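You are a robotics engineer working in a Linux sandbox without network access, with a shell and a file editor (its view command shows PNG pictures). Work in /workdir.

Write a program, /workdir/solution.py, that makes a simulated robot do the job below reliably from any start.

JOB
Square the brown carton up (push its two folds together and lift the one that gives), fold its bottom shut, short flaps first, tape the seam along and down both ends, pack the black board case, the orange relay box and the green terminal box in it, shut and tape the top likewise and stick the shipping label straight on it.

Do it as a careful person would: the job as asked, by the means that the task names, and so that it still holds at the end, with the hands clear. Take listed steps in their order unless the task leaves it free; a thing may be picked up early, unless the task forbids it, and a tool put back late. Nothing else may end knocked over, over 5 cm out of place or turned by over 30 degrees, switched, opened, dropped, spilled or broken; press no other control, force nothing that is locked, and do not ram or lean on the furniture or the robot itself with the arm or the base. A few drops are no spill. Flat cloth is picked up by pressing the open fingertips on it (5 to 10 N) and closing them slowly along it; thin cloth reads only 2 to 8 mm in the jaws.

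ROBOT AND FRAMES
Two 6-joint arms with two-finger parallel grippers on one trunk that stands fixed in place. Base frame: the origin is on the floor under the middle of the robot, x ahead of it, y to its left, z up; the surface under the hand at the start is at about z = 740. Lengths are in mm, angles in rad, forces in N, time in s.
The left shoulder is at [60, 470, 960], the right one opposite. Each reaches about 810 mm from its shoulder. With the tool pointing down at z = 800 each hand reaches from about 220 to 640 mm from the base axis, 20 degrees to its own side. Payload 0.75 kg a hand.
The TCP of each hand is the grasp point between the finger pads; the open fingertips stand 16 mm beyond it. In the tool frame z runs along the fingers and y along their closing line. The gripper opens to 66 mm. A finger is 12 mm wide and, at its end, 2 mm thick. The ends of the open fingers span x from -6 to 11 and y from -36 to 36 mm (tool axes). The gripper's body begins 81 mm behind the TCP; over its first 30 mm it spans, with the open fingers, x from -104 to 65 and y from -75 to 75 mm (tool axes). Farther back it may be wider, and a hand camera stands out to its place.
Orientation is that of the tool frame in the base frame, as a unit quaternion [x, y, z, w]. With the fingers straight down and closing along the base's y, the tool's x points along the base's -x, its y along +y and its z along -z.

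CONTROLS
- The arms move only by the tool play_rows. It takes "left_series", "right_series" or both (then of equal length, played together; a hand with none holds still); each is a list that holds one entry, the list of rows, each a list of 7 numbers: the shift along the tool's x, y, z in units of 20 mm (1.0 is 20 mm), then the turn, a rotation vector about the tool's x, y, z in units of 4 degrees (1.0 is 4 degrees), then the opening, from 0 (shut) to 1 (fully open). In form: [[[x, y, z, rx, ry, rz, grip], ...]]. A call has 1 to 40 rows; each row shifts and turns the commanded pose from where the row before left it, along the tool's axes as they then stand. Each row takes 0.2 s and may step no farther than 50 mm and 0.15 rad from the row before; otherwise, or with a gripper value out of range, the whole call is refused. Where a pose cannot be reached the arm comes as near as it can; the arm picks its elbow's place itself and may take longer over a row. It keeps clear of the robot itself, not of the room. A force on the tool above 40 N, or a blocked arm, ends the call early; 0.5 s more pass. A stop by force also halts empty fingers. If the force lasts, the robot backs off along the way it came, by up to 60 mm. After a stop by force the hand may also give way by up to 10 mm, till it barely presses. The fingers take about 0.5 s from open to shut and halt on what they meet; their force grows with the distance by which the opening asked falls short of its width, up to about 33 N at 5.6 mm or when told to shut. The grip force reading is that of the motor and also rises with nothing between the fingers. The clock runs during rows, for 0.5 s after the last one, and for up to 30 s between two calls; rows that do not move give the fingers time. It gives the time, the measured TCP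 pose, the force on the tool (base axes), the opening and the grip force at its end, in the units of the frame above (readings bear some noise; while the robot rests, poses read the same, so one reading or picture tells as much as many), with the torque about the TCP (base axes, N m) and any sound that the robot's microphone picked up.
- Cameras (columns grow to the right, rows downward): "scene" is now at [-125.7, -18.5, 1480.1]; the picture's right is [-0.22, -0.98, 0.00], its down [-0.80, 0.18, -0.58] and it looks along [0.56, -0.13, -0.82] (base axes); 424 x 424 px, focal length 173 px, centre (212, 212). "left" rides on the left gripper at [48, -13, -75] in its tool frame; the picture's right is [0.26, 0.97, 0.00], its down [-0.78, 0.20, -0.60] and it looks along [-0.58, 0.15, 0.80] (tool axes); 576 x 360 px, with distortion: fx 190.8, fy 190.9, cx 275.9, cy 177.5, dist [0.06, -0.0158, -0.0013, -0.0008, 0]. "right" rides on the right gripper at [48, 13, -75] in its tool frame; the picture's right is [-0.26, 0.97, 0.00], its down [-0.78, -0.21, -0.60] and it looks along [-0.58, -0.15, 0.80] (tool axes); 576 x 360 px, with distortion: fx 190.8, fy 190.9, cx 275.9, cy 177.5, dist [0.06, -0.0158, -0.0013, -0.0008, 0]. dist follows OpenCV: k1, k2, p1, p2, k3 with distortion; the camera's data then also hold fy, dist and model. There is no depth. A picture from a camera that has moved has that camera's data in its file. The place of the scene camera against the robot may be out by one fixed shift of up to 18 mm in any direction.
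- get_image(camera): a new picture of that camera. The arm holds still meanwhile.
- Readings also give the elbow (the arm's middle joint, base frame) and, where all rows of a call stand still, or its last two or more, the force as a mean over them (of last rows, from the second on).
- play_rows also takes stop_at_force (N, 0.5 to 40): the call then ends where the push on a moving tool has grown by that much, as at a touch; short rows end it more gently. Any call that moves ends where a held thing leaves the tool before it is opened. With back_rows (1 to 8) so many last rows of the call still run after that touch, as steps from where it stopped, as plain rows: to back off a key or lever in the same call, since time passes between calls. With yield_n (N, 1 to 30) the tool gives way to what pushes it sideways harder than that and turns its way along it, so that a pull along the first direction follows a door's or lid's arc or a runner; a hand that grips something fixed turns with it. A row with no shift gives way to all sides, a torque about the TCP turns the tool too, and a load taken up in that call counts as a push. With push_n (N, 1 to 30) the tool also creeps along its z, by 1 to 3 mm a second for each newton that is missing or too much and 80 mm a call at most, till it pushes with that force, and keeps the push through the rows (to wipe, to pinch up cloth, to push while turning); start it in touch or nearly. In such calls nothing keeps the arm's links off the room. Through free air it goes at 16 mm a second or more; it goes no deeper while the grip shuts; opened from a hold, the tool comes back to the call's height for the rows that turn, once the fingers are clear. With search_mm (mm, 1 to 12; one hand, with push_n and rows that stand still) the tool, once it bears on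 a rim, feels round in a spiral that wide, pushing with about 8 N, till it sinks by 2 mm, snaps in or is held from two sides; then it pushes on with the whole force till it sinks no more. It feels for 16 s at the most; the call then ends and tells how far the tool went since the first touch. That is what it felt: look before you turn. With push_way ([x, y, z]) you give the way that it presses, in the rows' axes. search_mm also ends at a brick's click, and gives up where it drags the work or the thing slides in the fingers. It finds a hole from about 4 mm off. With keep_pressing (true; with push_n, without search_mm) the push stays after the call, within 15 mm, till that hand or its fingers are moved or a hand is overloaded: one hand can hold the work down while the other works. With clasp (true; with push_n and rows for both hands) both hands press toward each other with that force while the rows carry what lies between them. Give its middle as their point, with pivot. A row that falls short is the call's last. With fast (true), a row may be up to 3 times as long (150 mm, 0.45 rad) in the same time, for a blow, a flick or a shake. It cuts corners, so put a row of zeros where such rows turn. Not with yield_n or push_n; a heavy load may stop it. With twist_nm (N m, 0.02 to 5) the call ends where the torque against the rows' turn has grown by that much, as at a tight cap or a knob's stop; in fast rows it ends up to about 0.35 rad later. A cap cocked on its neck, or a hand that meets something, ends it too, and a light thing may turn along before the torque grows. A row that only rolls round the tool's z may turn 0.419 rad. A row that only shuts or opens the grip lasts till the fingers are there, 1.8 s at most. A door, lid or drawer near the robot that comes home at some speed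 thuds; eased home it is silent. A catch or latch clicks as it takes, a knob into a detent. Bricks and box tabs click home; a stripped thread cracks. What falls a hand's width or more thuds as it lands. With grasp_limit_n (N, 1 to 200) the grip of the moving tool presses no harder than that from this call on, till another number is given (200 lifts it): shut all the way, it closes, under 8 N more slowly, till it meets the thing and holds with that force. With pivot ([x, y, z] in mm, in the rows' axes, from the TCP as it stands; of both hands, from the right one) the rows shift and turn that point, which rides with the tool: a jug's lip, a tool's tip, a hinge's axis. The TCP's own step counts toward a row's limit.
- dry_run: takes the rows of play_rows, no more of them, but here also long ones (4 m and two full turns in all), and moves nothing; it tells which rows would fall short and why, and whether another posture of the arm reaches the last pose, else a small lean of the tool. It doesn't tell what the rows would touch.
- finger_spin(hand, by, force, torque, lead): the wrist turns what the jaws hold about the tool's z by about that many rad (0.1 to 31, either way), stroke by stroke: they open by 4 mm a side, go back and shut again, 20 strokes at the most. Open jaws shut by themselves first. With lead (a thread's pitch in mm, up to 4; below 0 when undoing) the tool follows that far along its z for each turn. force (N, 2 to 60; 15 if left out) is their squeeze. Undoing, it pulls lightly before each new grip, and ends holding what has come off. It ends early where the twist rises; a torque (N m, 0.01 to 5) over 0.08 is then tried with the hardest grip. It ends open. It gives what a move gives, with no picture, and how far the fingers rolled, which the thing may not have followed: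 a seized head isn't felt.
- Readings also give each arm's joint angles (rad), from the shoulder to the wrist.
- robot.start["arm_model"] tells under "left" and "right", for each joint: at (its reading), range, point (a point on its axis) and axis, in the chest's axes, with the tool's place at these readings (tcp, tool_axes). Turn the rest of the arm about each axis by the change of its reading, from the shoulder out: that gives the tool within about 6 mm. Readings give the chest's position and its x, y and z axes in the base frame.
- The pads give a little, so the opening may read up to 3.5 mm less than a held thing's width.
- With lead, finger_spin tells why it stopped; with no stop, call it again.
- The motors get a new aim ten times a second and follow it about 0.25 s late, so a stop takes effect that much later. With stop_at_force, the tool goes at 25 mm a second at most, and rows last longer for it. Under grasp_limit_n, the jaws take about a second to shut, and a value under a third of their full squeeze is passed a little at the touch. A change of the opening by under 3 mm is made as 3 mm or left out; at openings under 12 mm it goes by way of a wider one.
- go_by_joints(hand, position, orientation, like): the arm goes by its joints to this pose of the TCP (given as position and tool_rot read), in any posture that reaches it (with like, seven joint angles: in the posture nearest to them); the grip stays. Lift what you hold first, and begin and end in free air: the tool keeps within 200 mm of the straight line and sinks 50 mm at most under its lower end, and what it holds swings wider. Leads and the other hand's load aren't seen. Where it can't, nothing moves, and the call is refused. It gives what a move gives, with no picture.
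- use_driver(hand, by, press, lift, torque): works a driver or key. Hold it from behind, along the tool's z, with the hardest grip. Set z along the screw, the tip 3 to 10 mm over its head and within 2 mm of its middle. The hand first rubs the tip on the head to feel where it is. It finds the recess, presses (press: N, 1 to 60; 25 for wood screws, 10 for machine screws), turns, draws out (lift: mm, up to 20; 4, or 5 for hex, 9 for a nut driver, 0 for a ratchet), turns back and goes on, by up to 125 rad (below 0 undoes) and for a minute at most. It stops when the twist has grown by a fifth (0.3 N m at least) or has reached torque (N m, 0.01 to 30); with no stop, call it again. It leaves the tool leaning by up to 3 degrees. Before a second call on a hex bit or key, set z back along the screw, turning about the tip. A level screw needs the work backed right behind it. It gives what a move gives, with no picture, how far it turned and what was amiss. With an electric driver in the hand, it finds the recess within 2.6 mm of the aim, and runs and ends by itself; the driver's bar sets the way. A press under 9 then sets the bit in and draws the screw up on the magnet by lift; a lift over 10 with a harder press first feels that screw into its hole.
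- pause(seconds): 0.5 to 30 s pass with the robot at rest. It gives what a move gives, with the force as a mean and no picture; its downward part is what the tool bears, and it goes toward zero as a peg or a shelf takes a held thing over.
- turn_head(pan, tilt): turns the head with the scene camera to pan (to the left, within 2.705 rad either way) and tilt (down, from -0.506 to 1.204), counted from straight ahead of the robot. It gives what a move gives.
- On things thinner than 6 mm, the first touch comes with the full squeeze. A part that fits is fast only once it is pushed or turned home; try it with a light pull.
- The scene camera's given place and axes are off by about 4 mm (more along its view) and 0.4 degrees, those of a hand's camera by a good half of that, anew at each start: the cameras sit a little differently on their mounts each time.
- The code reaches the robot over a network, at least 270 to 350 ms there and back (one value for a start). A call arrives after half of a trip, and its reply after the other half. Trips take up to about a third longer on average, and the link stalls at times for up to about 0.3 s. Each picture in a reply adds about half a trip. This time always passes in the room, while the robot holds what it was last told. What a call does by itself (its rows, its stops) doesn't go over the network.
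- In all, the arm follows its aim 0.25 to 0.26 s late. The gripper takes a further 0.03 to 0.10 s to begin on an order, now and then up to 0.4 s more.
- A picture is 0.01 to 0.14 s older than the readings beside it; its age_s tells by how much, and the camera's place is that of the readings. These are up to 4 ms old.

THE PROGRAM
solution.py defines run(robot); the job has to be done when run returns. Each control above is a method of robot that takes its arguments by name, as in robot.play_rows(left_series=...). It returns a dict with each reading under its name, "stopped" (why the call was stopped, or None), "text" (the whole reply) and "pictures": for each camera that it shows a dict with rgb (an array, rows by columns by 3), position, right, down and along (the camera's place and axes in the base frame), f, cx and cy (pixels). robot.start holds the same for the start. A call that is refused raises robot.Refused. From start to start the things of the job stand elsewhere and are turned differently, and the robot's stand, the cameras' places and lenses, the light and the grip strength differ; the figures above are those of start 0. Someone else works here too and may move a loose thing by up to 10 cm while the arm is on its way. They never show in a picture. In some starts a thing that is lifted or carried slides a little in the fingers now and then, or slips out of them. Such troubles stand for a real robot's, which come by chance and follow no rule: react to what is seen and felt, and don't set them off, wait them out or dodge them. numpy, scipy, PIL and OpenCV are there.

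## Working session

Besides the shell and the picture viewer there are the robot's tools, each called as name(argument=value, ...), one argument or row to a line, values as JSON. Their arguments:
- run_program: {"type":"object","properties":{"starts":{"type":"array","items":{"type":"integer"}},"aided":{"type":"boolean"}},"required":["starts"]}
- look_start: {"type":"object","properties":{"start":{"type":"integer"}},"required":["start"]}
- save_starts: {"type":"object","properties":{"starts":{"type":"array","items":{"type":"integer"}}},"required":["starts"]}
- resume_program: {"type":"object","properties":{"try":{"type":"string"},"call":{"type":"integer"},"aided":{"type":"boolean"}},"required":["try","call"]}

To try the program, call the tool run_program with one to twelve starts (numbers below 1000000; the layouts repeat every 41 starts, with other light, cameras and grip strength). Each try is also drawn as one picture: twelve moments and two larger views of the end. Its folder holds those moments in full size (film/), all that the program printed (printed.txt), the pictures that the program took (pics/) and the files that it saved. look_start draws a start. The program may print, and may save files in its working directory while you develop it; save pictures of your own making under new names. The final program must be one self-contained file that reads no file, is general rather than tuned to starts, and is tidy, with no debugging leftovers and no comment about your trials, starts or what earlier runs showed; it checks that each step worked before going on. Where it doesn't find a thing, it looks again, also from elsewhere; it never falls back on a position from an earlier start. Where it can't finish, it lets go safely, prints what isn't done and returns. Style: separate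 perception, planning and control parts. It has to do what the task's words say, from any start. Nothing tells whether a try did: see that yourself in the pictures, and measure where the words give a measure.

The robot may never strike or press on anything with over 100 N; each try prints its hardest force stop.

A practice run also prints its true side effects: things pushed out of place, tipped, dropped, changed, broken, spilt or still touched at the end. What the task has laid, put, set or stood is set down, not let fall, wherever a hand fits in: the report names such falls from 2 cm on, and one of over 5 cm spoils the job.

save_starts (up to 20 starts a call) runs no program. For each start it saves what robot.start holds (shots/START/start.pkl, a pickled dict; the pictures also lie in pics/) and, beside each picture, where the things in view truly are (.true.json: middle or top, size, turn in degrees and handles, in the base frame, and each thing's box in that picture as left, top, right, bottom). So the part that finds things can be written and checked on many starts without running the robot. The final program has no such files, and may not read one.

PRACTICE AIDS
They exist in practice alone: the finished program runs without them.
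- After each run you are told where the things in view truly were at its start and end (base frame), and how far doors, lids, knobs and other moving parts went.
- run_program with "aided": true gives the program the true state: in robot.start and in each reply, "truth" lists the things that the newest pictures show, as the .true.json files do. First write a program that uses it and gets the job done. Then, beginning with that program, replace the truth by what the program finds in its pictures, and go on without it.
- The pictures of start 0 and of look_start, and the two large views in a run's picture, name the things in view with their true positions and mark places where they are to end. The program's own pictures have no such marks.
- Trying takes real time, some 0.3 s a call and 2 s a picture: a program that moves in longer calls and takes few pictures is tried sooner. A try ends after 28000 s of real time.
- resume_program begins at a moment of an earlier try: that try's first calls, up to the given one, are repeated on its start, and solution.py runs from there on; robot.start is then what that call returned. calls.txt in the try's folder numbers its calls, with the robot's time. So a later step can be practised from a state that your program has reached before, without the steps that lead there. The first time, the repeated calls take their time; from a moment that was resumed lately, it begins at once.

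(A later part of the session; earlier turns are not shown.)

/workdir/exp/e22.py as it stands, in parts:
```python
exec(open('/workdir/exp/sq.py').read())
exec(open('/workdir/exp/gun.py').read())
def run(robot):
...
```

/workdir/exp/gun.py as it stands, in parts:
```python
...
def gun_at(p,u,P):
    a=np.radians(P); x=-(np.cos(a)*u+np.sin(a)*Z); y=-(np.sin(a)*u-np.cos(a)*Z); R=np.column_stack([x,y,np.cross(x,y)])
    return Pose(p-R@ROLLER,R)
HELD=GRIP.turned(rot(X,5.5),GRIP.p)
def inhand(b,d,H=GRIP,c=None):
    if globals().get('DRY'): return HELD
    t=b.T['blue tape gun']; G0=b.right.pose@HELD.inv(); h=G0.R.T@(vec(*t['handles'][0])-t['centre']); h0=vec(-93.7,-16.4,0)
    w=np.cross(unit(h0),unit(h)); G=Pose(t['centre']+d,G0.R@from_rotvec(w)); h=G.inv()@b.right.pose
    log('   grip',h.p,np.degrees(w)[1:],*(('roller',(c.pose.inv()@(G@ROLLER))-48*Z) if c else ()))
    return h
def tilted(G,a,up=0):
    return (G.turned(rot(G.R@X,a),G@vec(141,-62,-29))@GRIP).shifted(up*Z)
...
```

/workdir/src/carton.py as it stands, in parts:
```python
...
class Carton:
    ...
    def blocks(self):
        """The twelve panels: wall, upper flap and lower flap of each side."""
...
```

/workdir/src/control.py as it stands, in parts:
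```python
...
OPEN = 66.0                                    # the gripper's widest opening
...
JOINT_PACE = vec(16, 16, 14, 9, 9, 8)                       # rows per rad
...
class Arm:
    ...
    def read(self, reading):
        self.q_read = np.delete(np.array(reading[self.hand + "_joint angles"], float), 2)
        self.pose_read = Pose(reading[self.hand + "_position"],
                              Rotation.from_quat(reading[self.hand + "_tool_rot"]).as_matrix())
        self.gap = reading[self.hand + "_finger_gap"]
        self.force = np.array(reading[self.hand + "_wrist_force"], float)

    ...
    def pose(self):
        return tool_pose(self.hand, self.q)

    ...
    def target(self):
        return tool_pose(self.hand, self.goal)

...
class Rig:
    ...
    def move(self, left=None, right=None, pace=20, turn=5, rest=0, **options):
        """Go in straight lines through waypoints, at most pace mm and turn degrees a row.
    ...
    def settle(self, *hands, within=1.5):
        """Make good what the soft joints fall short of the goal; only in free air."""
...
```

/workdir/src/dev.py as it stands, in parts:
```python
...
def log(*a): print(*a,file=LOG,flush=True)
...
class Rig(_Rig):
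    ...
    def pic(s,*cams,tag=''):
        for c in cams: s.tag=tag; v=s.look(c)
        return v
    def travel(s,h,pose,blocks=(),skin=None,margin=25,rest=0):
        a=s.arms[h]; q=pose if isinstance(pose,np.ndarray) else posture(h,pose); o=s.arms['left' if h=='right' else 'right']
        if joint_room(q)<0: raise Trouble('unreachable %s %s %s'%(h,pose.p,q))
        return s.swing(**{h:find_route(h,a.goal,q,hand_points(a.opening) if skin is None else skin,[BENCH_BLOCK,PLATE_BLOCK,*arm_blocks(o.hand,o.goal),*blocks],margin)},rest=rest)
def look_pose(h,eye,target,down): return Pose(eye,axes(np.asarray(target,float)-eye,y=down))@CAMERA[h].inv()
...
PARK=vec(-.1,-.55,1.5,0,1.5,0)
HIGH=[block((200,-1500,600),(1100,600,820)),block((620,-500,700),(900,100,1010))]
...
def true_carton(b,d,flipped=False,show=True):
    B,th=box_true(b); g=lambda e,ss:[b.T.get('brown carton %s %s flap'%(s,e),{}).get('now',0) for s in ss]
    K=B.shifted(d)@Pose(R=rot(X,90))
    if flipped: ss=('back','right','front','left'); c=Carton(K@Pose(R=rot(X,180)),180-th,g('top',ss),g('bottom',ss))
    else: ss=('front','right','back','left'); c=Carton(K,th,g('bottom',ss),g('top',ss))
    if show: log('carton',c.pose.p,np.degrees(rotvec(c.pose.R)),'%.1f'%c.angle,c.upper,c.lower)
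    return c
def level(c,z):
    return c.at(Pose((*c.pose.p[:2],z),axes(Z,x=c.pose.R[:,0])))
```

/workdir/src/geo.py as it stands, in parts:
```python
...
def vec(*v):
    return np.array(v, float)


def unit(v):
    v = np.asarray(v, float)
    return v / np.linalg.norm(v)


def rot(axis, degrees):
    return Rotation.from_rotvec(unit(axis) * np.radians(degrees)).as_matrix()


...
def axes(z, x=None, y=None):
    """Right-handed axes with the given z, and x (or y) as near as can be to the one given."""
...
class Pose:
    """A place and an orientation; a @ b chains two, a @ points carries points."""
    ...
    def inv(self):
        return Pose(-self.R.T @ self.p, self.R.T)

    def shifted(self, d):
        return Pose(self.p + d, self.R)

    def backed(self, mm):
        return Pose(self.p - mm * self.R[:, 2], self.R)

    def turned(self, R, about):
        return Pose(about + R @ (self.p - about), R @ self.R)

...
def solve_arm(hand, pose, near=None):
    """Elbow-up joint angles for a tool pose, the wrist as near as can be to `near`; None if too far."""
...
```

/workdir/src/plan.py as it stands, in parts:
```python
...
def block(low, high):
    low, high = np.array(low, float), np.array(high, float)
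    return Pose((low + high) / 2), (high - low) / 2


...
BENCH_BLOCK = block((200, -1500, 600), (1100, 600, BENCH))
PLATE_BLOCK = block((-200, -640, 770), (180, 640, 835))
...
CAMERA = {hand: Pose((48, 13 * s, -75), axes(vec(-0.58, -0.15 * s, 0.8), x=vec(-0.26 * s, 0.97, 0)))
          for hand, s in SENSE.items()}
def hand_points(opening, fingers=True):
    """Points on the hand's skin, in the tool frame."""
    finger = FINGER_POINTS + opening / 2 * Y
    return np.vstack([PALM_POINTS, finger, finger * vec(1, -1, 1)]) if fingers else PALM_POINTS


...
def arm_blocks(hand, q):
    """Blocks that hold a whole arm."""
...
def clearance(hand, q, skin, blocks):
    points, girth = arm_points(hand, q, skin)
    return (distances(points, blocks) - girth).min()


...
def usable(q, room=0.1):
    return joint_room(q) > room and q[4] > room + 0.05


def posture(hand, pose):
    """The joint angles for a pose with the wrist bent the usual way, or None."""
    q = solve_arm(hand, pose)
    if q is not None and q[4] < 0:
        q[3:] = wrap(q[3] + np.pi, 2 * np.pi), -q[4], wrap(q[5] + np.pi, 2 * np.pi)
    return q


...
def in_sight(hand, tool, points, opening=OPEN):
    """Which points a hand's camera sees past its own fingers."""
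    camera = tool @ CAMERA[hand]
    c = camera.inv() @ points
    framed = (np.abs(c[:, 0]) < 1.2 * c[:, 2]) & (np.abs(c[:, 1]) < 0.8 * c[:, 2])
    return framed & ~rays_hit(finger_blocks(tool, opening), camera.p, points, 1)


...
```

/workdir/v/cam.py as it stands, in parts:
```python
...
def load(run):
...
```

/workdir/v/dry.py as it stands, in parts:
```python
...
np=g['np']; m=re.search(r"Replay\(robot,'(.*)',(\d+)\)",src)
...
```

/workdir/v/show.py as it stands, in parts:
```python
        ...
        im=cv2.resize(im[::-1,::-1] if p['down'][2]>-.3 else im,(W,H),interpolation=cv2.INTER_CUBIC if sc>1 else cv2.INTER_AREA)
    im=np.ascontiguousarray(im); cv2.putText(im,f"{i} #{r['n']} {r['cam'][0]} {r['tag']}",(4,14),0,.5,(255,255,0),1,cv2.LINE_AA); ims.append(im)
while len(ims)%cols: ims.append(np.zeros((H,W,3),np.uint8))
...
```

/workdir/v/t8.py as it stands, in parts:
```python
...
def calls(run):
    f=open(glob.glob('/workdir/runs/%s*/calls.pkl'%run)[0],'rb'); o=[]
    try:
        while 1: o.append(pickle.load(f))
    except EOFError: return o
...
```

```bash
cd /workdir && ./lg 98; python3 v/show.py last 3 0.9 14:
```

```text
21:14:47
runs/033_start17
#98 pic right 
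0.2252823474749488
#99 R(440 -339 1049) e(-1 -0 3)1 F(0 -0 2) g21.8 
#100 R(441 -339 1045) e(0 0 -1)0 F(-5 -5 -2) g21.8 
#101 pic scene 
 grip [-57.8 -17.2 -9.4] [4. 0.7] roller [152.2 13.8 -58. ]
#102 pic left 
#103 R(438 -318 1047) e(0 -0 -2)0 F(0 1 -10) g21.8 
 grip [-57.8 -17.1 -9.7] [3.9 0.6] roller [128.6 -0.1 -55.3]
#104 R(436 -312 1049) e(-1 2 0)2 F(-6 -6 -4) g21.8 
 grip [-57. -16.3 -9.5] [4.3 1.1] roller [128.8 0. -54.6]
#105 pic left 
#106 pic scene 
#107 R(437 -310 1075) e(-1 4 -4)2 F(2 -0 -12) g21.8 
 grip [-57.1 -17.3 -9.4] [4.2 1.3] roller [129. -1.8 -29.2]
#108 R(436 -310 1099) e(-1 4 -4)2 F(2 1 -11) g21.8 
 grip [-56.4 -16.6 -9.7] [4.7 1.5] roller [129.2 -0.6 -4.3]
#109 pic scene 
#110 R(432 -264 1117) e(5 -10 -6)4 F(-3 -10 -1) g22.1 heard: rip 
 grip [-58.3 -17. -8.6] [4.1 4. ] roller [126.1 0.8 4.1]
#111 pic left 
#112 R(417 -183 1123) e(3 -4 -4)4 F(-2 -8 2) g24.5 |gun (418 -225 1076) y-78 t93 
 grip [-58.7 -16.7 -7.5] [ 5. 12.] roller [107.1 4.8 14.7]
#113 pic left 
#114 R(404 -117 1120) e(1 -1 -6)1 F(-3 -8 0) g23.8 heard: rip, rip 
 grip [-58.7 -17. -6.8] [ 3.2 10.2] roller [48.1 -2.4 14.4]
#115 pic left 
#116 pic scene 
last 23
```

View /workdir/v/a.png

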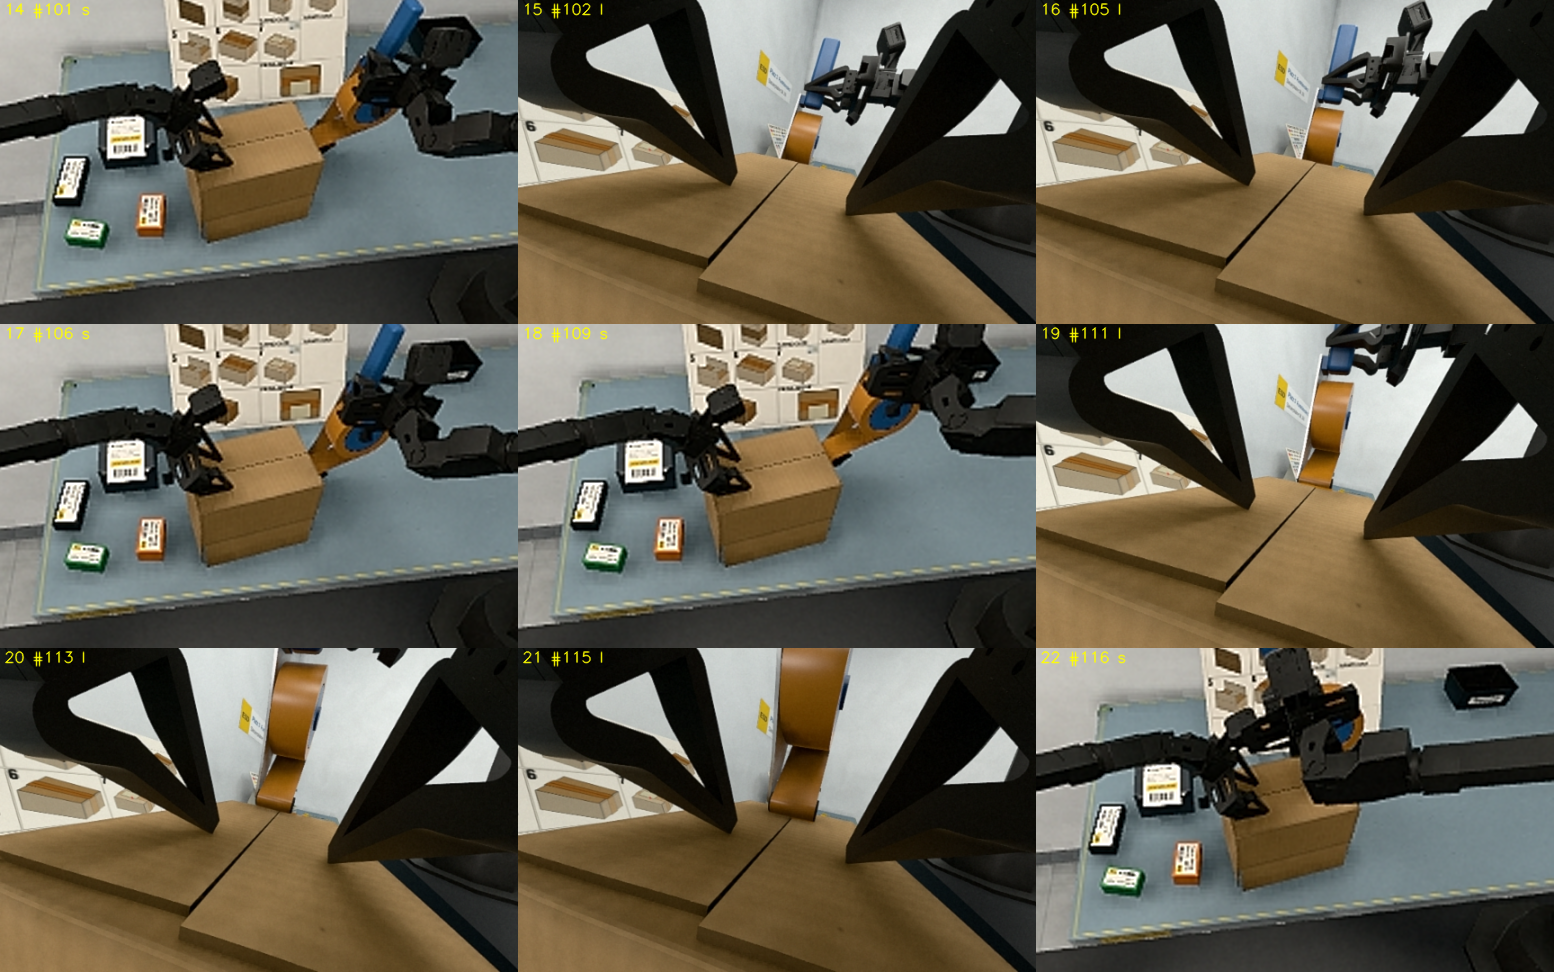

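```bash
cd /workdir && ls runs/033_start17/film; python3 -c "
import cv2
im=cv2.imread('runs/033_start17/film.png'); print(im.shape)"
```

```text
00_178s.png
01_190s.png
02_201s.png
03_215s.png
04_229s.png
05_242s.png
06_242s.png
07_248s.png
08_253s.png
09_267s.png
10_267s.png
11_267s.png
(1000, 1280, 3)
```

View /workdir/runs/033_start17/film.png

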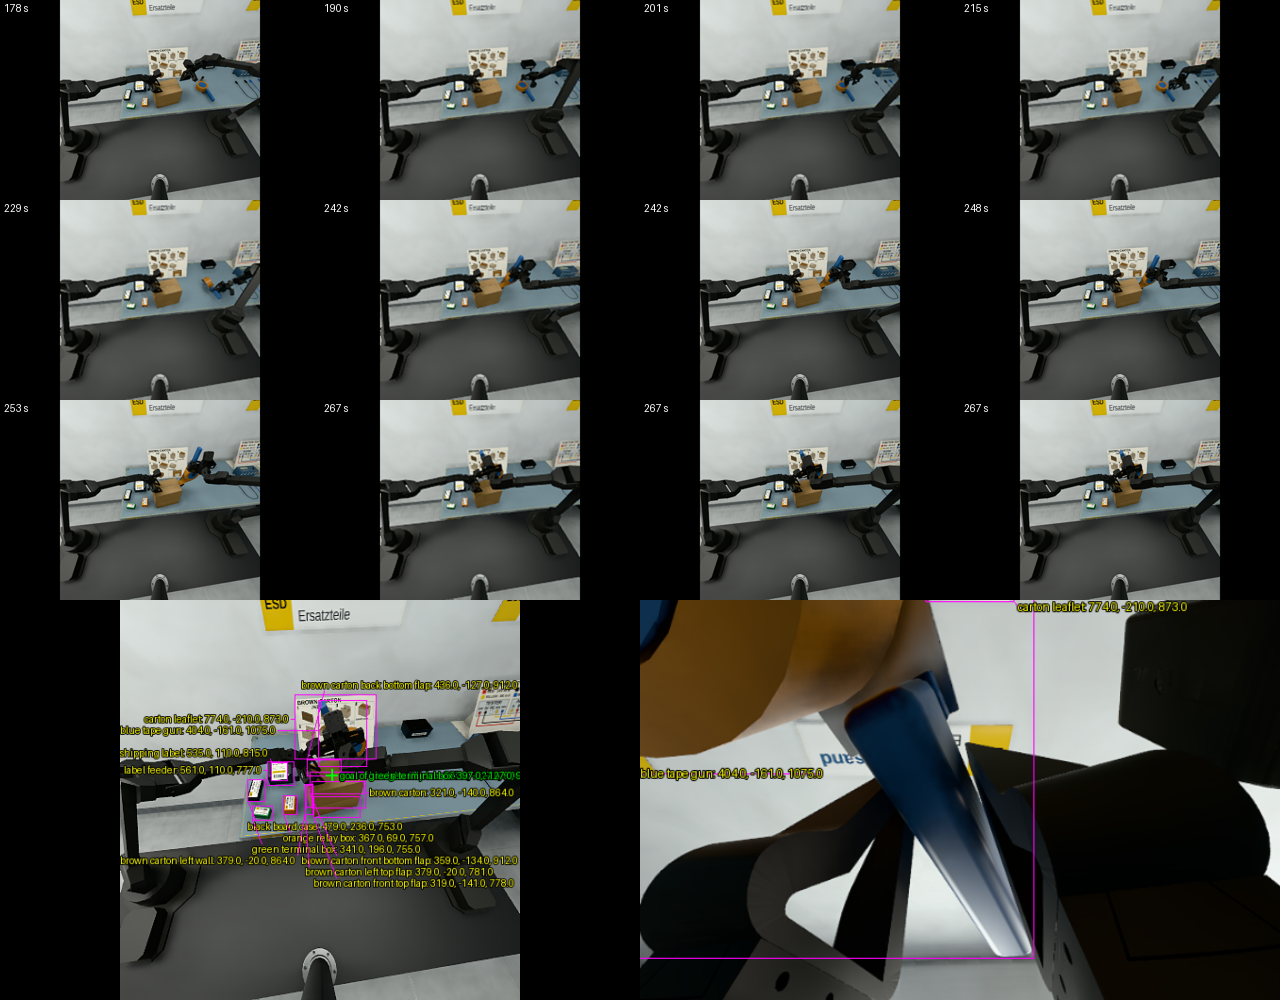

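```bash
cd /workdir && cat > v/zoom.py <<'E'
import sys,numpy as np,cv2
# zoom.py run size idx:u,v,half ...   (u,v in shown (upright) picture of 576x360; scene: raw px)
sys.path.insert(0,'/workdir/v')
from cam import load
rec=load(sys.argv[1]); S=int(sys.argv[2]); ims=[]
for a in sys.argv[3:]:
    i,w=a.split(':'); u,v,h=map(float,w.split(',')); r=rec[int(i)]; p=r['pic']; im=p['rgb']
    if r['cam']!='scene' and p['down'][2]>-.3: im=im[::-1,::-1]
    k=S/2/h; im=cv2.warpAffine(np.ascontiguousarray(im),np.array([[k,0,S/2-k*u],[0,k,S/2-k*v]]),(S,S),flags=cv2.INTER_CUBIC)
    cv2.putText(im,f"{i} #{r['n']}",(4,14),0,.5,(255,255,0),1,cv2.LINE_AA); ims.append(im)
cv2.imwrite('v/a.png',np.hstack(ims)[:,:,::-1])
E
python3 v/zoom.py last 380 19:325,165,50 20:305,170,50 21:305,170,50 22:215,178,35
```

```text
(no output)
```

View /workdir/v/a.png

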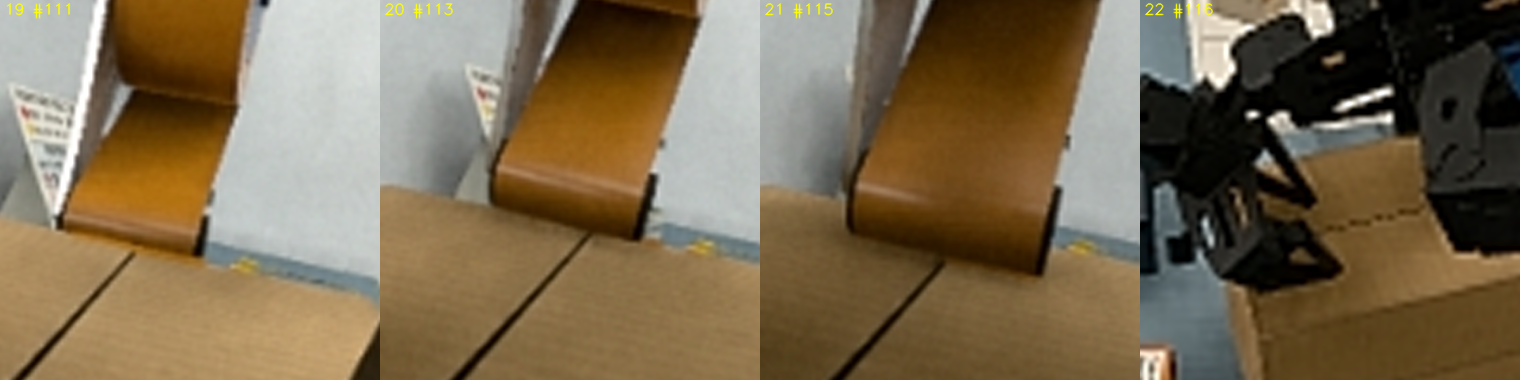

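```bash
cd /workdir && cat >> exp/e22.py <<'E'
    b.move(right=[(W(-35,13,90,H),GW-10*Z),(W(-25,13,105,H),GW-12*Z+4*u)],pace=6,turn=3); inhand(b,d,H,c)
    b.move(right=W(5,13,105,H),pace=6); inhand(b,d,H,c)
    b.move(left=(b.left.target.backed(15),0*Z),pace=8); b.move(left=b.left.target.backed(60)); b.pic('left')
    eye=c.pose@vec(-10,230,120); LP=look_pose('left',eye,c.pose@vec(-20,0,20),-Z)
    b.travel('left',LP,blocks+[block((300,-250,900),(470,-80,1250))]); b.pic('left')
    for s in (50,100): b.move(right=W(s,13,105,H),pace=6); inhand(b,d,H,c)
    b.pic('left')
    b.travel('left',look_pose('left',c.pose@vec(-200,220,60),c.pose@vec(-90,0,20),-Z),blocks+[block((300,-250,900),(470,20,1250))]); b.pic('left')
    def corner(a,P,N): n=np.cos(np.radians(a))*Z+np.sin(np.radians(a))*u; t=np.cross(np.cross(Z,u),n); return (gun_at(T+112*u+13*n,u,P)@H,GW-N*n+3*t)
    b.move(right=[corner(0,100,9),corner(30,80,6),corner(60,60,4),corner(90,45,2)],pace=6,turn=3); inhand(b,d,H,c); b.pic('left')
    for z in (-20,-40,-60): b.move(right=W(124,z,45,H),pace=5); inhand(b,d,H,c)
    b.pic('left')
    for P in (55,65,75): b.move(right=(W(126+(P-45)*.5,-60,P,H),GW-3*Z),pace=5,turn=3); inhand(b,d,H,c); b.pic('left')
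    b.move(right=W(160,-60,75,H),pace=5); inhand(b,d,H,c); b.pic('left','scene')
E
./mk exp/e22.py 033_start17 116; timeout 100 python3 v/dry.py | tail -8
```

```text
21:16:00
replay differs from call 103

#121 pic left Traceback (most recent call last):
  File "/workdir/v/dry.py", line 21, in <module>
    try: g['_run'](R)
         ~~~~~~~~~^^^
  File "solution.py", line 923, in run
    b.travel('left',LP,blocks+[block((300,-250,900),(470,-80,1250))]); b.pic('left')
    ~~~~~~~~^^^^^^^^^^^^^^^^^^^^^^^^^^^^^^^^^^^^^^^^^^^^^^^^^^^^^^^^^
  File "solution.py", line 832, in travel
    if joint_room(q)<0: raise Trouble('unreachable %s %s %s'%(h,pose.p,q))
                        ^^^^^^^^^^^^^^^^^^^^^^^^^^^^^^^^^^^^^^^^^^^^^^^^^^
Trouble: unreachable left [533.7 -88.6 952.9] None
```

```bash
cd /workdir && cat >> src/plan.py <<'E'


def viewpoint(hand, start, points, eye, blocks, opening=OPEN, skin=None):
    """A posture, clear of the blocks, whose camera shows the points from near that eye; None if there is none."""
    random, best = np.random.default_rng(3), (np.inf, None)
    skin = hand_points(opening) if skin is None else skin
    for spread in np.linspace(0, 110, 1500):
        offset = random.normal(size=3) * spread
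        sight = unit(points.mean(0) - eye - offset) + random.normal(size=3) * 0.25
        tool = Pose(eye + offset, axes(sight, x=random.normal(size=3))) @ CAMERA[hand].inv()
        q = posture(hand, tool)
        if not usable(q, 0.15):
            continue
        cost = np.linalg.norm(offset) + 2 * np.abs((q - start) * JOINT_PACE).max()
        if cost < best[0]:
            cost += 400 * (1 - in_sight(hand, tool, points, opening).mean())
            if cost < best[0] and clearance(hand, q, skin, blocks) > 30:
                best = (cost, q)
    return best[1]
E
cat >> src/dev.py <<'E'
def peek(b,h,points,eye,blocks,tag=''):
    a=b.arms[h]; o=b.arms['left' if h=='right' else 'right']
    q=viewpoint(h,a.goal,np.atleast_2d(points),eye,[BENCH_BLOCK,PLATE_BLOCK,*arm_blocks(o.hand,o.goal),*blocks],a.opening)
    if q is None: return log('no viewpoint')
    try: b.travel(h,q,blocks,rest=1)
    except Trouble as e: return log(e)
    return b.pic(h,tag=tag)
def dry(b): return globals().get('DRY') and b.robot.n>=b.robot.call
E
python3 - <<'E'
s=open('exp/gun.py').read()
s=s.replace("if globals().get('DRY'): return HELD","if dry(b): return H")
s+='''def gun_blocks(G): return [(G@p,h) for p,h in (block((-157,-29,-16),(-30,-5,16)),block((-40,-48,-29),(90,66,29)),block((90,-63,-29),(154,20,29)))]
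'''
open('exp/gun.py','w').write(s)
s=open('exp/e22.py').read()
a=s.index("    eye=c.pose@vec(-10,230"); e=s.index("    for s in (50,100)")
s=s[:a]+"""    seam=c.pose@np.array([(x,0,50) for x in (-110,0,110)])
    gb=lambda ss:blocks+sum([gun_blocks(W(*x)@H.inv())+arm_blocks('right',solve_arm('right',W(*x),b.right.goal)) for x in ss],[])
    peek(b,'left',seam,c.pose@vec(-10,170,160),gb([(5,13,105),(100,13,105)]))
"""+s[e:]
a=s.index("    b.travel('left',look_pose('left',c.pose@vec(-200"); e=s.index("    def corner")
s=s[:a]+"""    peek(b,'left',c.pose@np.array([(-125,0,50),(-125,0,-20),(-60,0,50)]),c.pose@vec(-160,150,70),gb([(100,13,105),(120,10,70),(125,0,45),(125,-60,45),(160,-60,75)]))
"""+s[e:]
open('exp/e22.py','w').write(s)
E
./mk exp/e22.py 033_start17 116; timeout 200 python3 v/dry.py | tail -8
```

```text
21:16:29

#145 pic scene 
```

resume_program(
  try="033_start17",
  call=116,
  aided=true,
)

```text
start 17: the program ran to its end; ended at 332 s after 29 calls; force stops 4, the hardest at 40 N; side effects: sp gun is still touched; picture: runs/034_start17/film.png
truly, at the start (base frame, mm): brown carton middle [425.0, -135.0, 742.0], turned -90.0 degrees; black board case middle [479.0, 236.0, 753.0], turned 173.0 degrees; brown carton inside top [383.0, -135.0, 818.0], turned -90.0 degrees; orange relay box middle [367.0, 69.0, 757.0], turned 174.0 degrees; green terminal box middle [341.0, 196.0, 755.0], turned 75.0 degrees; shipping label middle [535.0, 110.0, 815.0], turned -90.0 degrees; brown carton back bottom flap middle [339.0, -285.0, 751.0], turned to 0.0 degrees (shut 90.0, open 0.0); brown carton front bottom flap middle [339.0, -135.0, 742.0], turned to 0.0 degrees (shut 90.0, open 0.0); brown carton back wall middle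 [425.0, -285.0, 751.0], turned to 178.0 degrees (shut 90.0, open 0.0); brown carton left bottom flap middle [343.0, -100.0, 748.0], turned to 0.0 degrees (shut 90.0, open 0.0); brown carton left wall middle [425.0, -100.0, 748.0], turned to 2.0 degrees (shut 90.0, open 0.0); brown carton back top flap middle [511.0, -285.0, 751.0], turned to 0.0 degrees (shut 90.0, open 0.0); brown carton front top flap middle [511.0, -135.0, 742.0], turned to 0.0 degrees (shut 90.0, open 0.0); brown carton left top flap middle [507.0, -100.0, 748.0], turned to 0.0 degrees (shut 90.0, open 0.0); label feeder middle [561.0, 110.0, 777.0], turned -90.0 degrees; blue tape gun middle [449.0, -533.0, 769.0], turned 5.0 degrees
truly, at the end (base frame, mm): brown carton middle [318.0, -158.0, 864.0], turned -82.0 degrees; black board case middle [479.0, 236.0, 753.0], turned 173.0 degrees; brown carton inside top [394.0, -148.0, 906.0], turned -82.0 degrees; orange relay box middle [367.0, 69.0, 757.0], turned 174.0 degrees; green terminal box middle [341.0, 196.0, 755.0], turned 75.0 degrees; shipping label middle [535.0, 110.0, 815.0], turned -90.0 degrees; blue tape gun middle [367.0, 45.0, 920.0], turned -87.0 degrees; brown carton left bottom flap middle [383.0, -78.0, 908.0], turned to 89.9 degrees (shut 90.0, open 0.0); brown carton left wall middle [379.0, -40.0, 864.0], turned to 87.7 degrees (shut 90.0, open 0.0); brown carton back bottom flap middle [433.0, -148.0, 912.0], turned to 90.2 degrees (shut 90.0, open 0.0); brown carton back wall middle [471.0, -143.0, 864.0], turned to 92.3 degrees (shut 90.0, open 0.0); brown carton front bottom flap middle [356.0, -153.0, 912.0], turned to 90.2 degrees (shut 90.0, open 0.0); brown carton left top flap middle [379.0, -40.0, 782.0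], turned to 0.0 degrees (shut 90.0, open 0.0); label feeder middle [561.0, 110.0, 777.0], turned -90.0 degrees; brown carton back top flap middle [470.0, -143.0, 778.0], turned to 1.0 degrees (shut 90.0, open 0.0); brown carton front top flap middle [318.0, -158.0, 778.0], turned to -0.3 degrees (shut 90.0, open 0.0)
truly, parts that move: brown carton back bottom flap turns from 90 (shut) to 0 (open) degrees: 0 at the start, 0 to 90.3 on the way, 90.2 at the end; brown carton front bottom flap turns from 90 (shut) to 0 (open) degrees: 0 at the start, 0 to 90.3 on the way, 90.2 at the end; brown carton back wall turns from 90 (shut) to 0 (open) degrees: 178 at the start, 92.3 to 178 on the way, 92.3 at the end; brown carton left bottom flap turns from 90 (shut) to 0 (open) degrees: 0 at the start, 0 to 90 on the way, 89.9 at the end; brown carton left wall turns from 90 (shut) to 0 (open) degrees: 2 at the start, 2 to 87.7 on the way, 87.7 at the end; brown carton back top flap turns from 90 (shut) to 0 (open) degrees: 0 at the start, 0 to 1.5 on the way, 1 at the end; brown carton front top flap turns from 90 (shut) to 0 (open) degrees: 0 at the start, -2.9 to 0 on the way, -0.3 at the end; brown carton left top flap turns from 90 (shut) to 0 (open) degrees: 0 at the start, 0 to 0 on the way, 0 at the end
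```

```bash
cd /workdir && ./lg 116; python3 v/show.py last 3 0.9 23:
```

```text
21:19:34
runs/034_start17
#116 pic scene 
#117 R(420 -224 1104) e(-3 8 -6)2 F(4 4 2) g21.8 heard: rip, rip 
 grip [-57.5 -16.2 -8.1] [ 2.9 -0.1] roller [ 8.1 -7.3 13.8]
#118 R(416 -197 1104) e(-2 6 -6)2 F(-2 -8 3) g21.8 heard: rip 
 grip [-57.2 -16.9 -7.3] [ 2.6 -0.3] roller [-19.2 -5.3 13.9]
#119 L(376 -58 939) e(-1 -0 -2)1 F(7 -11 -4) FT=-1 |carton (317 -136 864) y-81 t90 
#120 L(369 -17 983) e(-0 -1 -1)0 F(9 -10 -2) 
#121 pic left 
#122 L(518 -14 984) e(-1 -1 -1)0 F(-10 9 -1) 
#123 pic left 
#124 R(408 -154 1105) e(-2 4 -6)1 F(-2 -8 3) g21.8 BT=1 heard: rip, rip 
 grip [-57.4 -17.1 -6.9] [ 2. -0.6] roller [-63. -7. 14.]
#125 R(395 -101 1103) e(-6 8 -7)3 F(-1 -7 1) g21.8 |carton (314 -113 881) y-81 t90 heard: rip 
 grip [-57. -16.3 -6. ] [ 2.8 -0.4] roller [-121.4 -7.3 14.7]
#126 pic left 
#127 L(506 -4 958) e(4 2 6)9 F(2 -1 3) 
#128 L(503 -6 952) e(1 -1 -0)1 F(2 -1 3) 
#129 pic left 
#130 R(370 104 1074) e(6 -10 -3)3 F(-4 -20 -5) g21.8 |carton (316 -144 864) y-81 t90 heard: rip 
#131 R(370 109 1074) e(7 -5 -3)2 F(-2 -15 -4) g21.8 
 grip [-56.4 -17.8 -3.6] [ 2.4 -0.9] roller [-129.1 3. -6.1]
#132 pic left 
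#133 R(370 108 1047) e(6 -4 -10)2 F(2 11 -3) g21.8 
 grip [-55.8 -18.3 -3.5] [ 2.4 -0.6] roller [-126.1 2.4 -30.3]
#134 R(370 108 1029) e(6 -5 -8)2 F(1 3 -1) g21.8 
 grip [-55.2 -17.7 -4.3] [ 2.5 -0.5] roller [-126. 1.5 -48.1]
#135 R(369 108 1010) e(5 -4 -7)2 F(-1 -7 -1) g21.8 
 grip [-55.3 -18.7 -3.2] [ 2.4 -1. ] roller [-127.1 1.4 -67.6]
#136 pic left 
#137 R(368 105 988) e(0 15 -47)7 F(-2 -13 -3) g21.8 |carton (317 -153 864) y-82 t90 heard: snap stopped in row 3 (right hand): the force on the tool passed its limit 
 grip [-56.5 -17.2 -2.9] [ 2.4 -0.5] roller [-129.6 -2. -94.2]
#138 pic left 
#139 R(368 102 980) e(-5 40 -68)15 F(-3 -14 -2) g21.8 stopped in row 4 (right hand): the force on the tool passed its limit 
 grip [-56.1 -17.9 -3. ] [ 2.2 -0. ] roller [-131.2 -4.4 -104.4]
#140 pic left 
#141 R(367 99 965) e(-10 66 -89)24 F(-3 -16 -2) g21.8 |carton (318 -157 864) y-82 t90 stopped in row 3 (right hand): the force on the tool passed its limit 
 grip [-55.3 -17.4 -3.6] [ 2.3 -0.4] roller [-134. -8.2 -121.8]
#142 pic left 
#143 R(366 95 956) e(-8 43 -98)21 F(-3 -13 -2) g21.8 stopped in row 4 (right hand): the force on the tool passed its limit 
 grip [-56. -17.2 -4.2] [ 2.3 -0.6] roller [-138. -11.5 -135.6]
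#144 pic left 
#145 pic scene 
last 34
```

View /workdir/v/a.png

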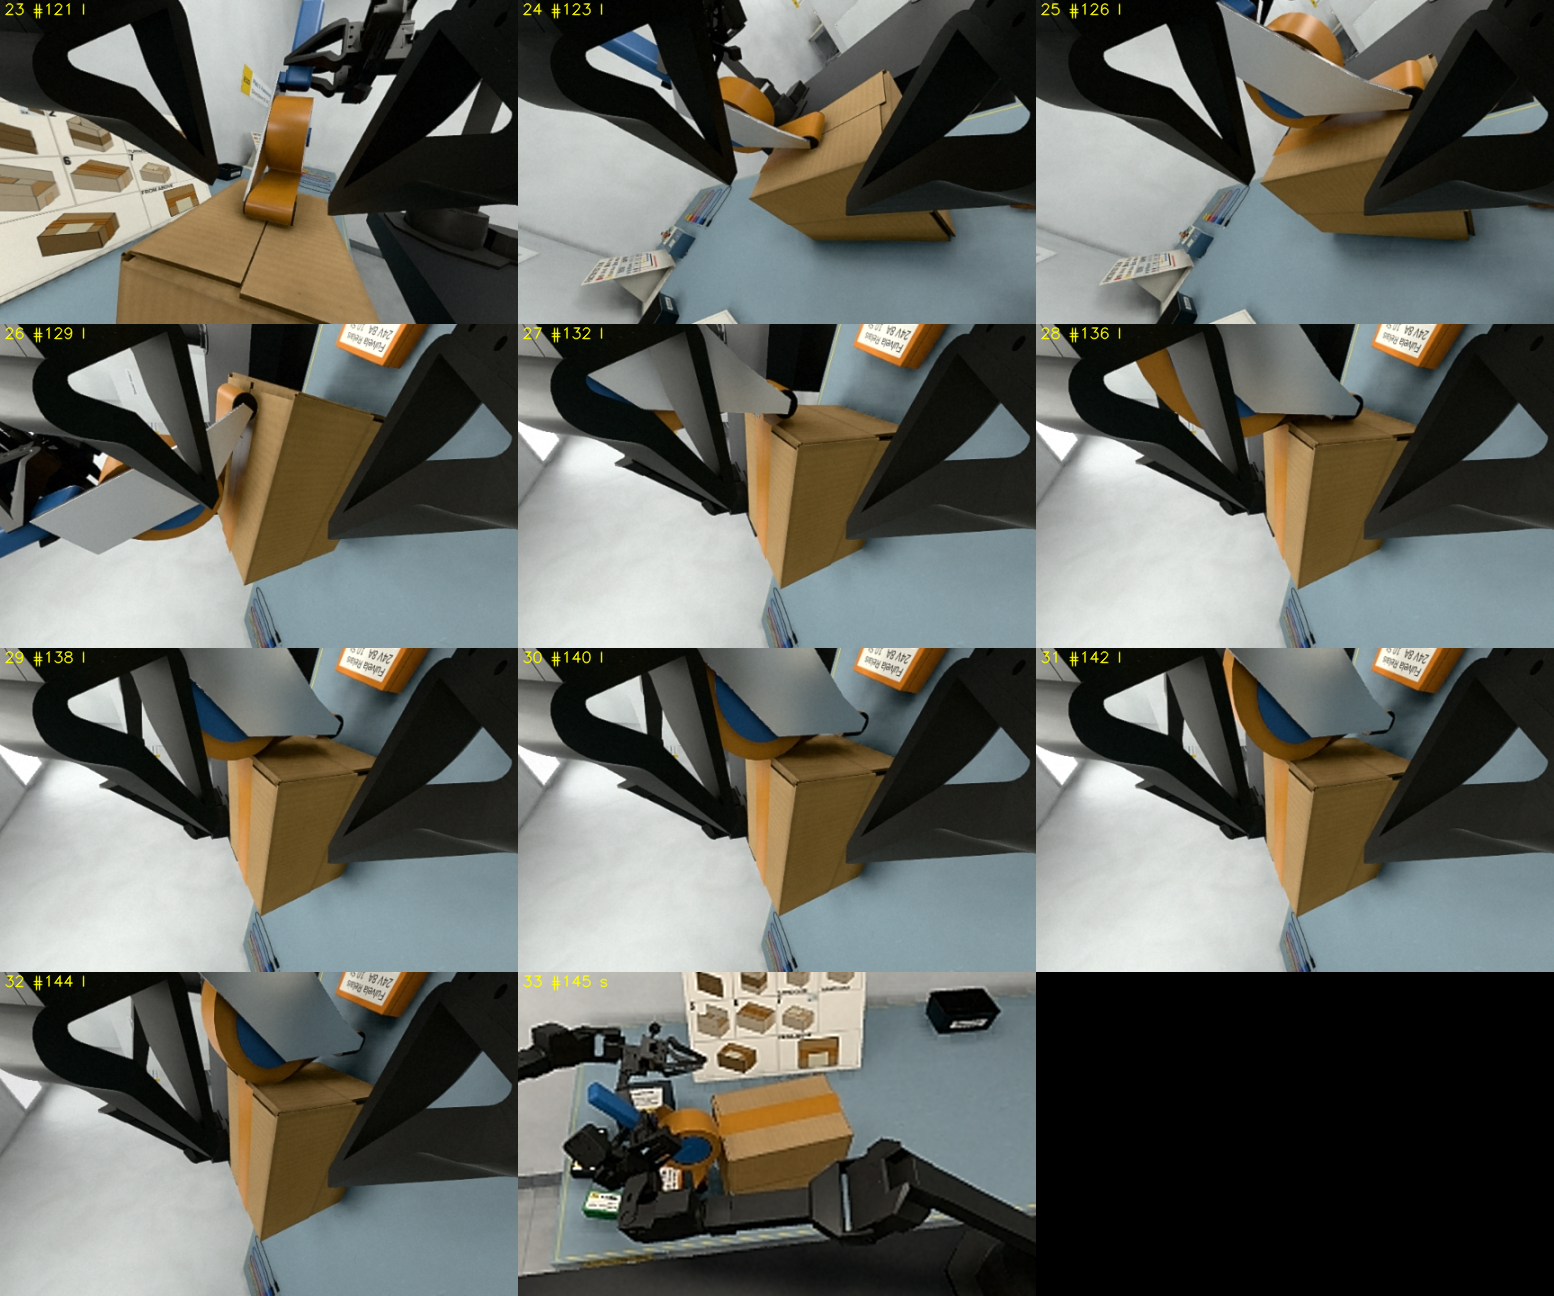

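```bash
cd /workdir && cat >> exp/e22.py <<'E'
    log(np.degrees(b.right.q))
    b.move(right=[(b.right.pose.shifted(vec(-20,0,40)),GW),W(130,60,70),W(0,90,90),W(-200,60,90)]); b.pic('scene')
    c=level(true_carton(b,d),864); blocks=c.blocks()+HIGH+gun_blocks(b.right.target@HELD.inv())
    peek(b,'left',c.pose@np.array([(-113,0,50),(-113,0,-50)]),c.pose@vec(-230,0,60),blocks)
    b.move(right=W(-330,60,90))
    peek(b,'left',c.pose@np.array([(113,0,50),(-113,0,50)]),c.pose@vec(0,0,200),blocks)
    b.travel('left',PARK,HIGH)
    b.move(right=gun_at(vec(450,-520,850),rot(Z,150)@X,80)@HELD); b.pic('right','scene')
    P=b.right.target; b.move(right=P.turned(rot(Z,40),P.p)); b.pic('right','scene')
E
./mk exp/e22.py 034_start17 145; timeout 200 python3 v/dry.py | tail -8
```

```text
21:20:00
[  79.2   58.9   50.6   88.2  -77.9 -106.5]
carton [ 392.8 -147.3  864. ] [ -0.   0. -82.] 87.7 [90.2 89.9 90.2 89.9] [-0.8 -0.   1.   0. ]

#158 pic scene Traceback (most recent call last):
  File "/workdir/v/dry.py", line 21, in <module>
    try: g['_run'](R)
         ~~~~~~~~~^^^
  File "solution.py", line 969, in run
    P=b.right.target; b.move(right=P.turned(rot(Z,40),P.p)); b.pic('right','scene')
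                      ~~~~~~^^^^^^^^^^^^^^^^^^^^^^^^^^^^^^^
  File "solution.py", line 355, in move
    raise Trouble("the %s arm cannot reach %s" % (hand, pose.p.round()))
Trouble: the right arm cannot reach [ 455. -509. 1049.]
```

```bash
cd /workdir && python3 - <<'E'
import pickle,numpy as np
np.set_printoptions(precision=2,suppress=True,linewidth=200)
f=open('runs/034_start17/calls.pkl','rb'); C=[]
try:
    while 1: C.append(pickle.load(f))
except EOFError: pass
for i in (130,131,133,135,137,139,141,143):
    n,k,r=C[i]; print(i,r['time_s'],r['right_joint angles'],r['right_wrist_force'],r['right_ft_torque'],r['left_position'],r['left_wrist_force'],r['right_elbow'])
    if i in(137,139): print(np.array(k['right_series'][0])[:5]); print(r['text'][:400] if i==137 else '')
print([l for l in C[137][2]['text'].split('\n') if 'stop' in l])
E
```

```text
130 313.6 [1.36, 0.969, 0.0, 0.627, 1.578, -1.342, -2.239] [-3.8, -20.1, -4.8] [0.28, -0.12, 0.24] [509.3, -6.7, 954.7] [-0.3, 1.0, 1.5] [119.1, -195.1, 1081.1]
131 315.2 [1.361, 1.011, 0.0, 0.55, 1.581, -1.342, -2.297] [-2.4, -14.7, -4.0] [0.32, -0.13, 0.27] [509.2, -6.7, 954.4] [-1.0, 0.1, 2.1] [119.0, -190.1, 1069.1]
133 318.1 [1.361, 1.014, 0.0, 0.632, 1.564, -1.344, -2.22] [1.8, 11.4, -3.4] [0.24, 0.09, 0.1] [509.2, -6.7, 953.7] [-0.6, 1.4, 1.1] [119.0, -190.0, 1068.0]
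135 322.3 [1.363, 1.04, 0.0, 0.705, 1.545, -1.347, -2.119] [-0.7, -7.3, -1.2] [0.3, 0.19, 0.22] [509.1, -6.7, 952.9] [-0.5, 1.0, 1.7] [120.1, -187.1, 1061.0]
137 324.3 [1.363, 1.038, 0.0, 0.768, 1.553, -1.342, -2.025] [-1.7, -13.4, -2.9] [0.29, -0.08, 0.27] [509.1, -6.7, 952.7] [-3.1, 1.5, 0.8] [120.1, -187.1, 1061.0]
[[-0.74 -1.06 -0.    0.02 -0.05  0.92  0.  ]
 [ 0.01 -0.2   0.01 -0.07  0.04  0.41  0.  ]
 [-0.01 -0.18 -0.02 -0.09  0.03  0.41  0.  ]
 [-0.   -0.2  -0.03 -0.07  0.04  0.41  0.  ]
 [-0.01 -0.2  -0.03 -0.06  0.05  0.41  0.  ]]
time_s: 324.3
left_position: [509.1, -6.7, 952.7]
left_tool_rot: [0.725, -0.285, 0.182, 0.6]
left_wrist_force: [-3.1, 1.5, 0.8]
left_ft_torque: [0.05, -0.06, 0.16]
left_finger_gap: 65.6
left_finger_force: 0.2
left_joint angles: [0.546, 0.862, 0.0, 1.101, 1.538, 1.061, 2.14]
left_elbow: [287.9, 332.0, 1110.1]
right_position: [379.6, 101.3, 982.9]
right_tool_rot: [-0.249, 0.676, -0.228, 0.656]
right
139 326.4 [1.363, 1.038, 0.0, 0.792, 1.557, -1.344, -1.97] [-3.4, -14.1, -1.9] [0.26, -0.13, 0.03] [509.1, -6.7, 952.8] [-2.2, 0.6, -1.2] [119.9, -188.0, 1061.1]
[[-1.02 -1.01 -0.15  0.1  -0.21  0.79  0.  ]
 [-0.08 -0.25  0.02 -0.01 -0.02  0.28  0.  ]
 [-0.08 -0.24  0.   -0.02 -0.    0.29  0.  ]
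 [-0.08 -0.24  0.   -0.02 -0.    0.29  0.  ]
 [-0.09 -0.23  0.   -0.02 -0.    0.29  0.  ]]

141 328.4 [1.363, 1.037, 0.0, 0.836, 1.562, -1.342, -1.906] [-3.2, -16.1, -2.2] [0.22, -0.1, 0.05] [509.1, -6.8, 952.9] [-2.1, 0.9, -0.7] [119.9, -188.0, 1061.1]
143 330.5 [1.363, 1.028, 0.0, 0.878, 1.567, -1.34, -1.833] [-2.7, -13.2, -1.8] [0.24, -0.12, 0.14] [509.0, -6.8, 952.9] [-1.2, -0.2, 0.1] [119.0, -187.9, 1064.1]
['stops so far: 1, the hardest at 40 N', 'stopped in row 3 (right hand): the force on the tool passed its limit at 40 N (the readings are from after the stop); the commanded pose is now the measured one']
```

```bash
cd /workdir && python3 - <<'E'
s=open('exp/e22.py').read()
a=s.index("    b.move(right=gun_at(vec(450,-520,850)")
s=s[:a]+"""    put_gun(b,G,d)
    peek(b,'right',c.pose@np.array([(113,0,50),(113,0,-50)]),c.pose@vec(240,0,60),c.blocks()+HIGH)
"""
open('exp/e22.py','w').write(s)
s=open('exp/gun.py').read()
s+='''def put_gun(b,G,d):
    P=tilted(G,60,20); b.move(right=[gun_at(vec(540,-600,840),rot(Z,140)@X,25)@HELD,P.turned(rot(Z,-10),P.p),P]); b.settle('right'); inhand(b,d)
    b.move(right=(tilted(G,60),3*Z),pace=5); b.move(right=[tilted(G,a) for a in (45,30,15)]+[(tilted(G,5.5),0*Z)],turn=4); inhand(b,d)
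    b.move(right=44,rest=2); b.move(right=b.right.target.backed(70),pace=12)
'''
open('exp/gun.py','w').write(s)
E
./mk exp/e22.py 034_start17 145; timeout 200 python3 v/dry.py | tail -8
```

```text
21:20:45
[  79.2   58.9   50.6   88.2  -77.9 -106.5]
carton [ 392.8 -147.3  864. ] [ -0.   0. -82.] 87.7 [90.2 89.9 90.2 89.9] [-0.8 -0.   1.   0. ]

#162 pic right 
```

resume_program(
  try="034_start17",
  call=145,
  aided=true,
)

```text
start 17: the program ran to its end; ended at 398 s after 19 calls; force stops 6, the hardest at 40 N; side effects: none; picture: runs/035_start17/film.png
truly, at the start (base frame, mm): brown carton middle [425.0, -135.0, 742.0], turned -90.0 degrees; black board case middle [479.0, 236.0, 753.0], turned 173.0 degrees; brown carton inside top [383.0, -135.0, 818.0], turned -90.0 degrees; orange relay box middle [367.0, 69.0, 757.0], turned 174.0 degrees; green terminal box middle [341.0, 196.0, 755.0], turned 75.0 degrees; shipping label middle [535.0, 110.0, 815.0], turned -90.0 degrees; brown carton back bottom flap middle [339.0, -285.0, 751.0], turned to 0.0 degrees (shut 90.0, open 0.0); brown carton front bottom flap middle [339.0, -135.0, 742.0], turned to 0.0 degrees (shut 90.0, open 0.0); brown carton back wall middle [425.0, -285.0, 751.0], turned to 178.0 degrees (shut 90.0, open 0.0); brown carton left bottom flap middle [343.0, -100.0, 748.0], turned to 0.0 degrees (shut 90.0, open 0.0); brown carton left wall middle [425.0, -100.0, 748.0], turned to 2.0 degrees (shut 90.0, open 0.0); brown carton back top flap middle [511.0, -285.0, 751.0], turned to 0.0 degrees (shut 90.0, open 0.0); brown carton front top flap middle [511.0, -135.0, 742.0], turned to 0.0 degrees (shut 90.0, open 0.0); brown carton left top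 flap middle [507.0, -100.0, 748.0], turned to 0.0 degrees (shut 90.0, open 0.0); label feeder middle [561.0, 110.0, 777.0], turned -90.0 degrees; blue tape gun middle [449.0, -533.0, 769.0], turned 5.0 degrees
truly, at the end (base frame, mm): brown carton middle [608.0, -775.0, 864.0], turned -47.0 degrees; black board case middle [479.0, 236.0, 753.0], turned 173.0 degrees; orange relay box middle [367.0, 69.0, 757.0], turned 174.0 degrees; green terminal box middle [341.0, 196.0, 755.0], turned 75.0 degrees; shipping label middle [535.0, 110.0, 815.0], turned -90.0 degrees; blue tape gun middle [449.0, -529.0, 769.0], turned 7.0 degrees; carton leaflet middle [774.0, -210.0, 873.0], turned -90.0 degrees; brown carton left wall middle [591.0, -643.0, 864.0], turned to 87.7 degrees (shut 90.0, open 0.0); brown carton left top flap middle [591.0, -643.0, 782.0], turned to 0.0 degrees (shut 90.0, open 0.0); brown carton left bottom flap middle [615.0, -672.0, 908.0], turned to 89.8 degrees (shut 90.0, open 0.0)
truly, parts that move: brown carton back bottom flap turns from 90 (shut) to 0 (open) degrees: 0 at the start, 0 to 90.3 on the way, 90.1 at the end; brown carton front bottom flap turns from 90 (shut) to 0 (open) degrees: 0 at the start, 0 to 90.3 on the way, 90.1 at the end; brown carton back wall turns from 90 (shut) to 0 (open) degrees: 178 at the start, 92.3 to 178 on the way, 92.3 at the end; brown carton left bottom flap turns from 90 (shut) to 0 (open) degrees: 0 at the start, 0 to 90 on the way, 89.8 at the end; brown carton left wall turns from 90 (shut) to 0 (open) degrees: 2 at the start, 2 to 87.7 on the way, 87.7 at the end; brown carton back top flap turns from 90 (shut) to 0 (open) degrees: 0 at the start, 0 to 1 on the way, 1 at the end; brown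 carton front top flap turns from 90 (shut) to 0 (open) degrees: 0 at the start, -2.9 to 0 on the way, -0.3 at the end; brown carton left top flap turns from 90 (shut) to 0 (open) degrees: 0 at the start, 0 to 0 on the way, 0 at the end
```

```bash
cd /workdir && ./lg 145; python3 v/show.py last 2 1.2 34:
```

```text
21:23:52
runs/035_start17
#145 pic scene 
[ 79.2 58.9 50.6 88.2 -77.9 -106.5]
#146 R(348 98 959) e(-95 453 -211)37 F(-2 -7 -2) g21.8 stopped in row 4 (right hand): the force on the tool passed its limit 
#147 pic scene 
carton [ 392.8 -147.3 864. ] [ -0. 0. -82.] 87.7 [90.2 89.9 90.2 89.9] [-0.3 -0. 1. 0. ]
#148 L(457 58 939) e(1 -1 4)1 F(13 -7 -6) 
#149 pic left 
#150 R(349 84 923) e(-117 567 -246)40 F(-2 -10 1) g21.8 |carton (321 -185 864) y-81 t90 stopped in row 3 (right hand): the force on the tool passed its limit 
#151 L(442 -108 1038) e(2 -2 -10)1 F(-11 17 -5) 
#152 pic left 
#153 L(388 449 1262) e(64 -48 -5)29 F(7 -0 6) 
#154 L(326 490 1260) e(2 -7 -7)1 F(4 2 4) 
#155 R(402 -573 816) e(4 18 7)15 F(-5 5 1) g21.8 |carton (608 -775 864) y-47 t90 
#156 R(400 -583 802) e(2 8 -7)2 F(-6 5 -1) g21.8 
#157 R(396 -590 808) e(-2 1 -1)0 F(8 -7 -12) g21.8 
#158 R(398 -593 809) e(0 -1 0)0 F(1 -1 -11) g21.8 
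 grip [-53.4 -17.4 -7.6] [4.2 0.5]
#159 R(399 -593 793) e(1 -2 4)1 F(-6 5 2) g21.8 
#160 R(401 -552 770) e(6 2 6)3 F(6 -1 -8) g21.8 
 grip [-53.6 -16.3 -8.2] [2.6 1.1]
#161 R(401 -553 772) e(6 1 7)2 F(4 -2 -7) g43.9 |gun (449 -529 769) y7 t0 
#162 R(400 -562 841) e(5 -2 7)2 F(1 0 -6) g43.9 
#163 R(416 -310 895) e(5 -1 14)3 F(-6 -1 0) g43.9 
#164 pic right 
last 38
```

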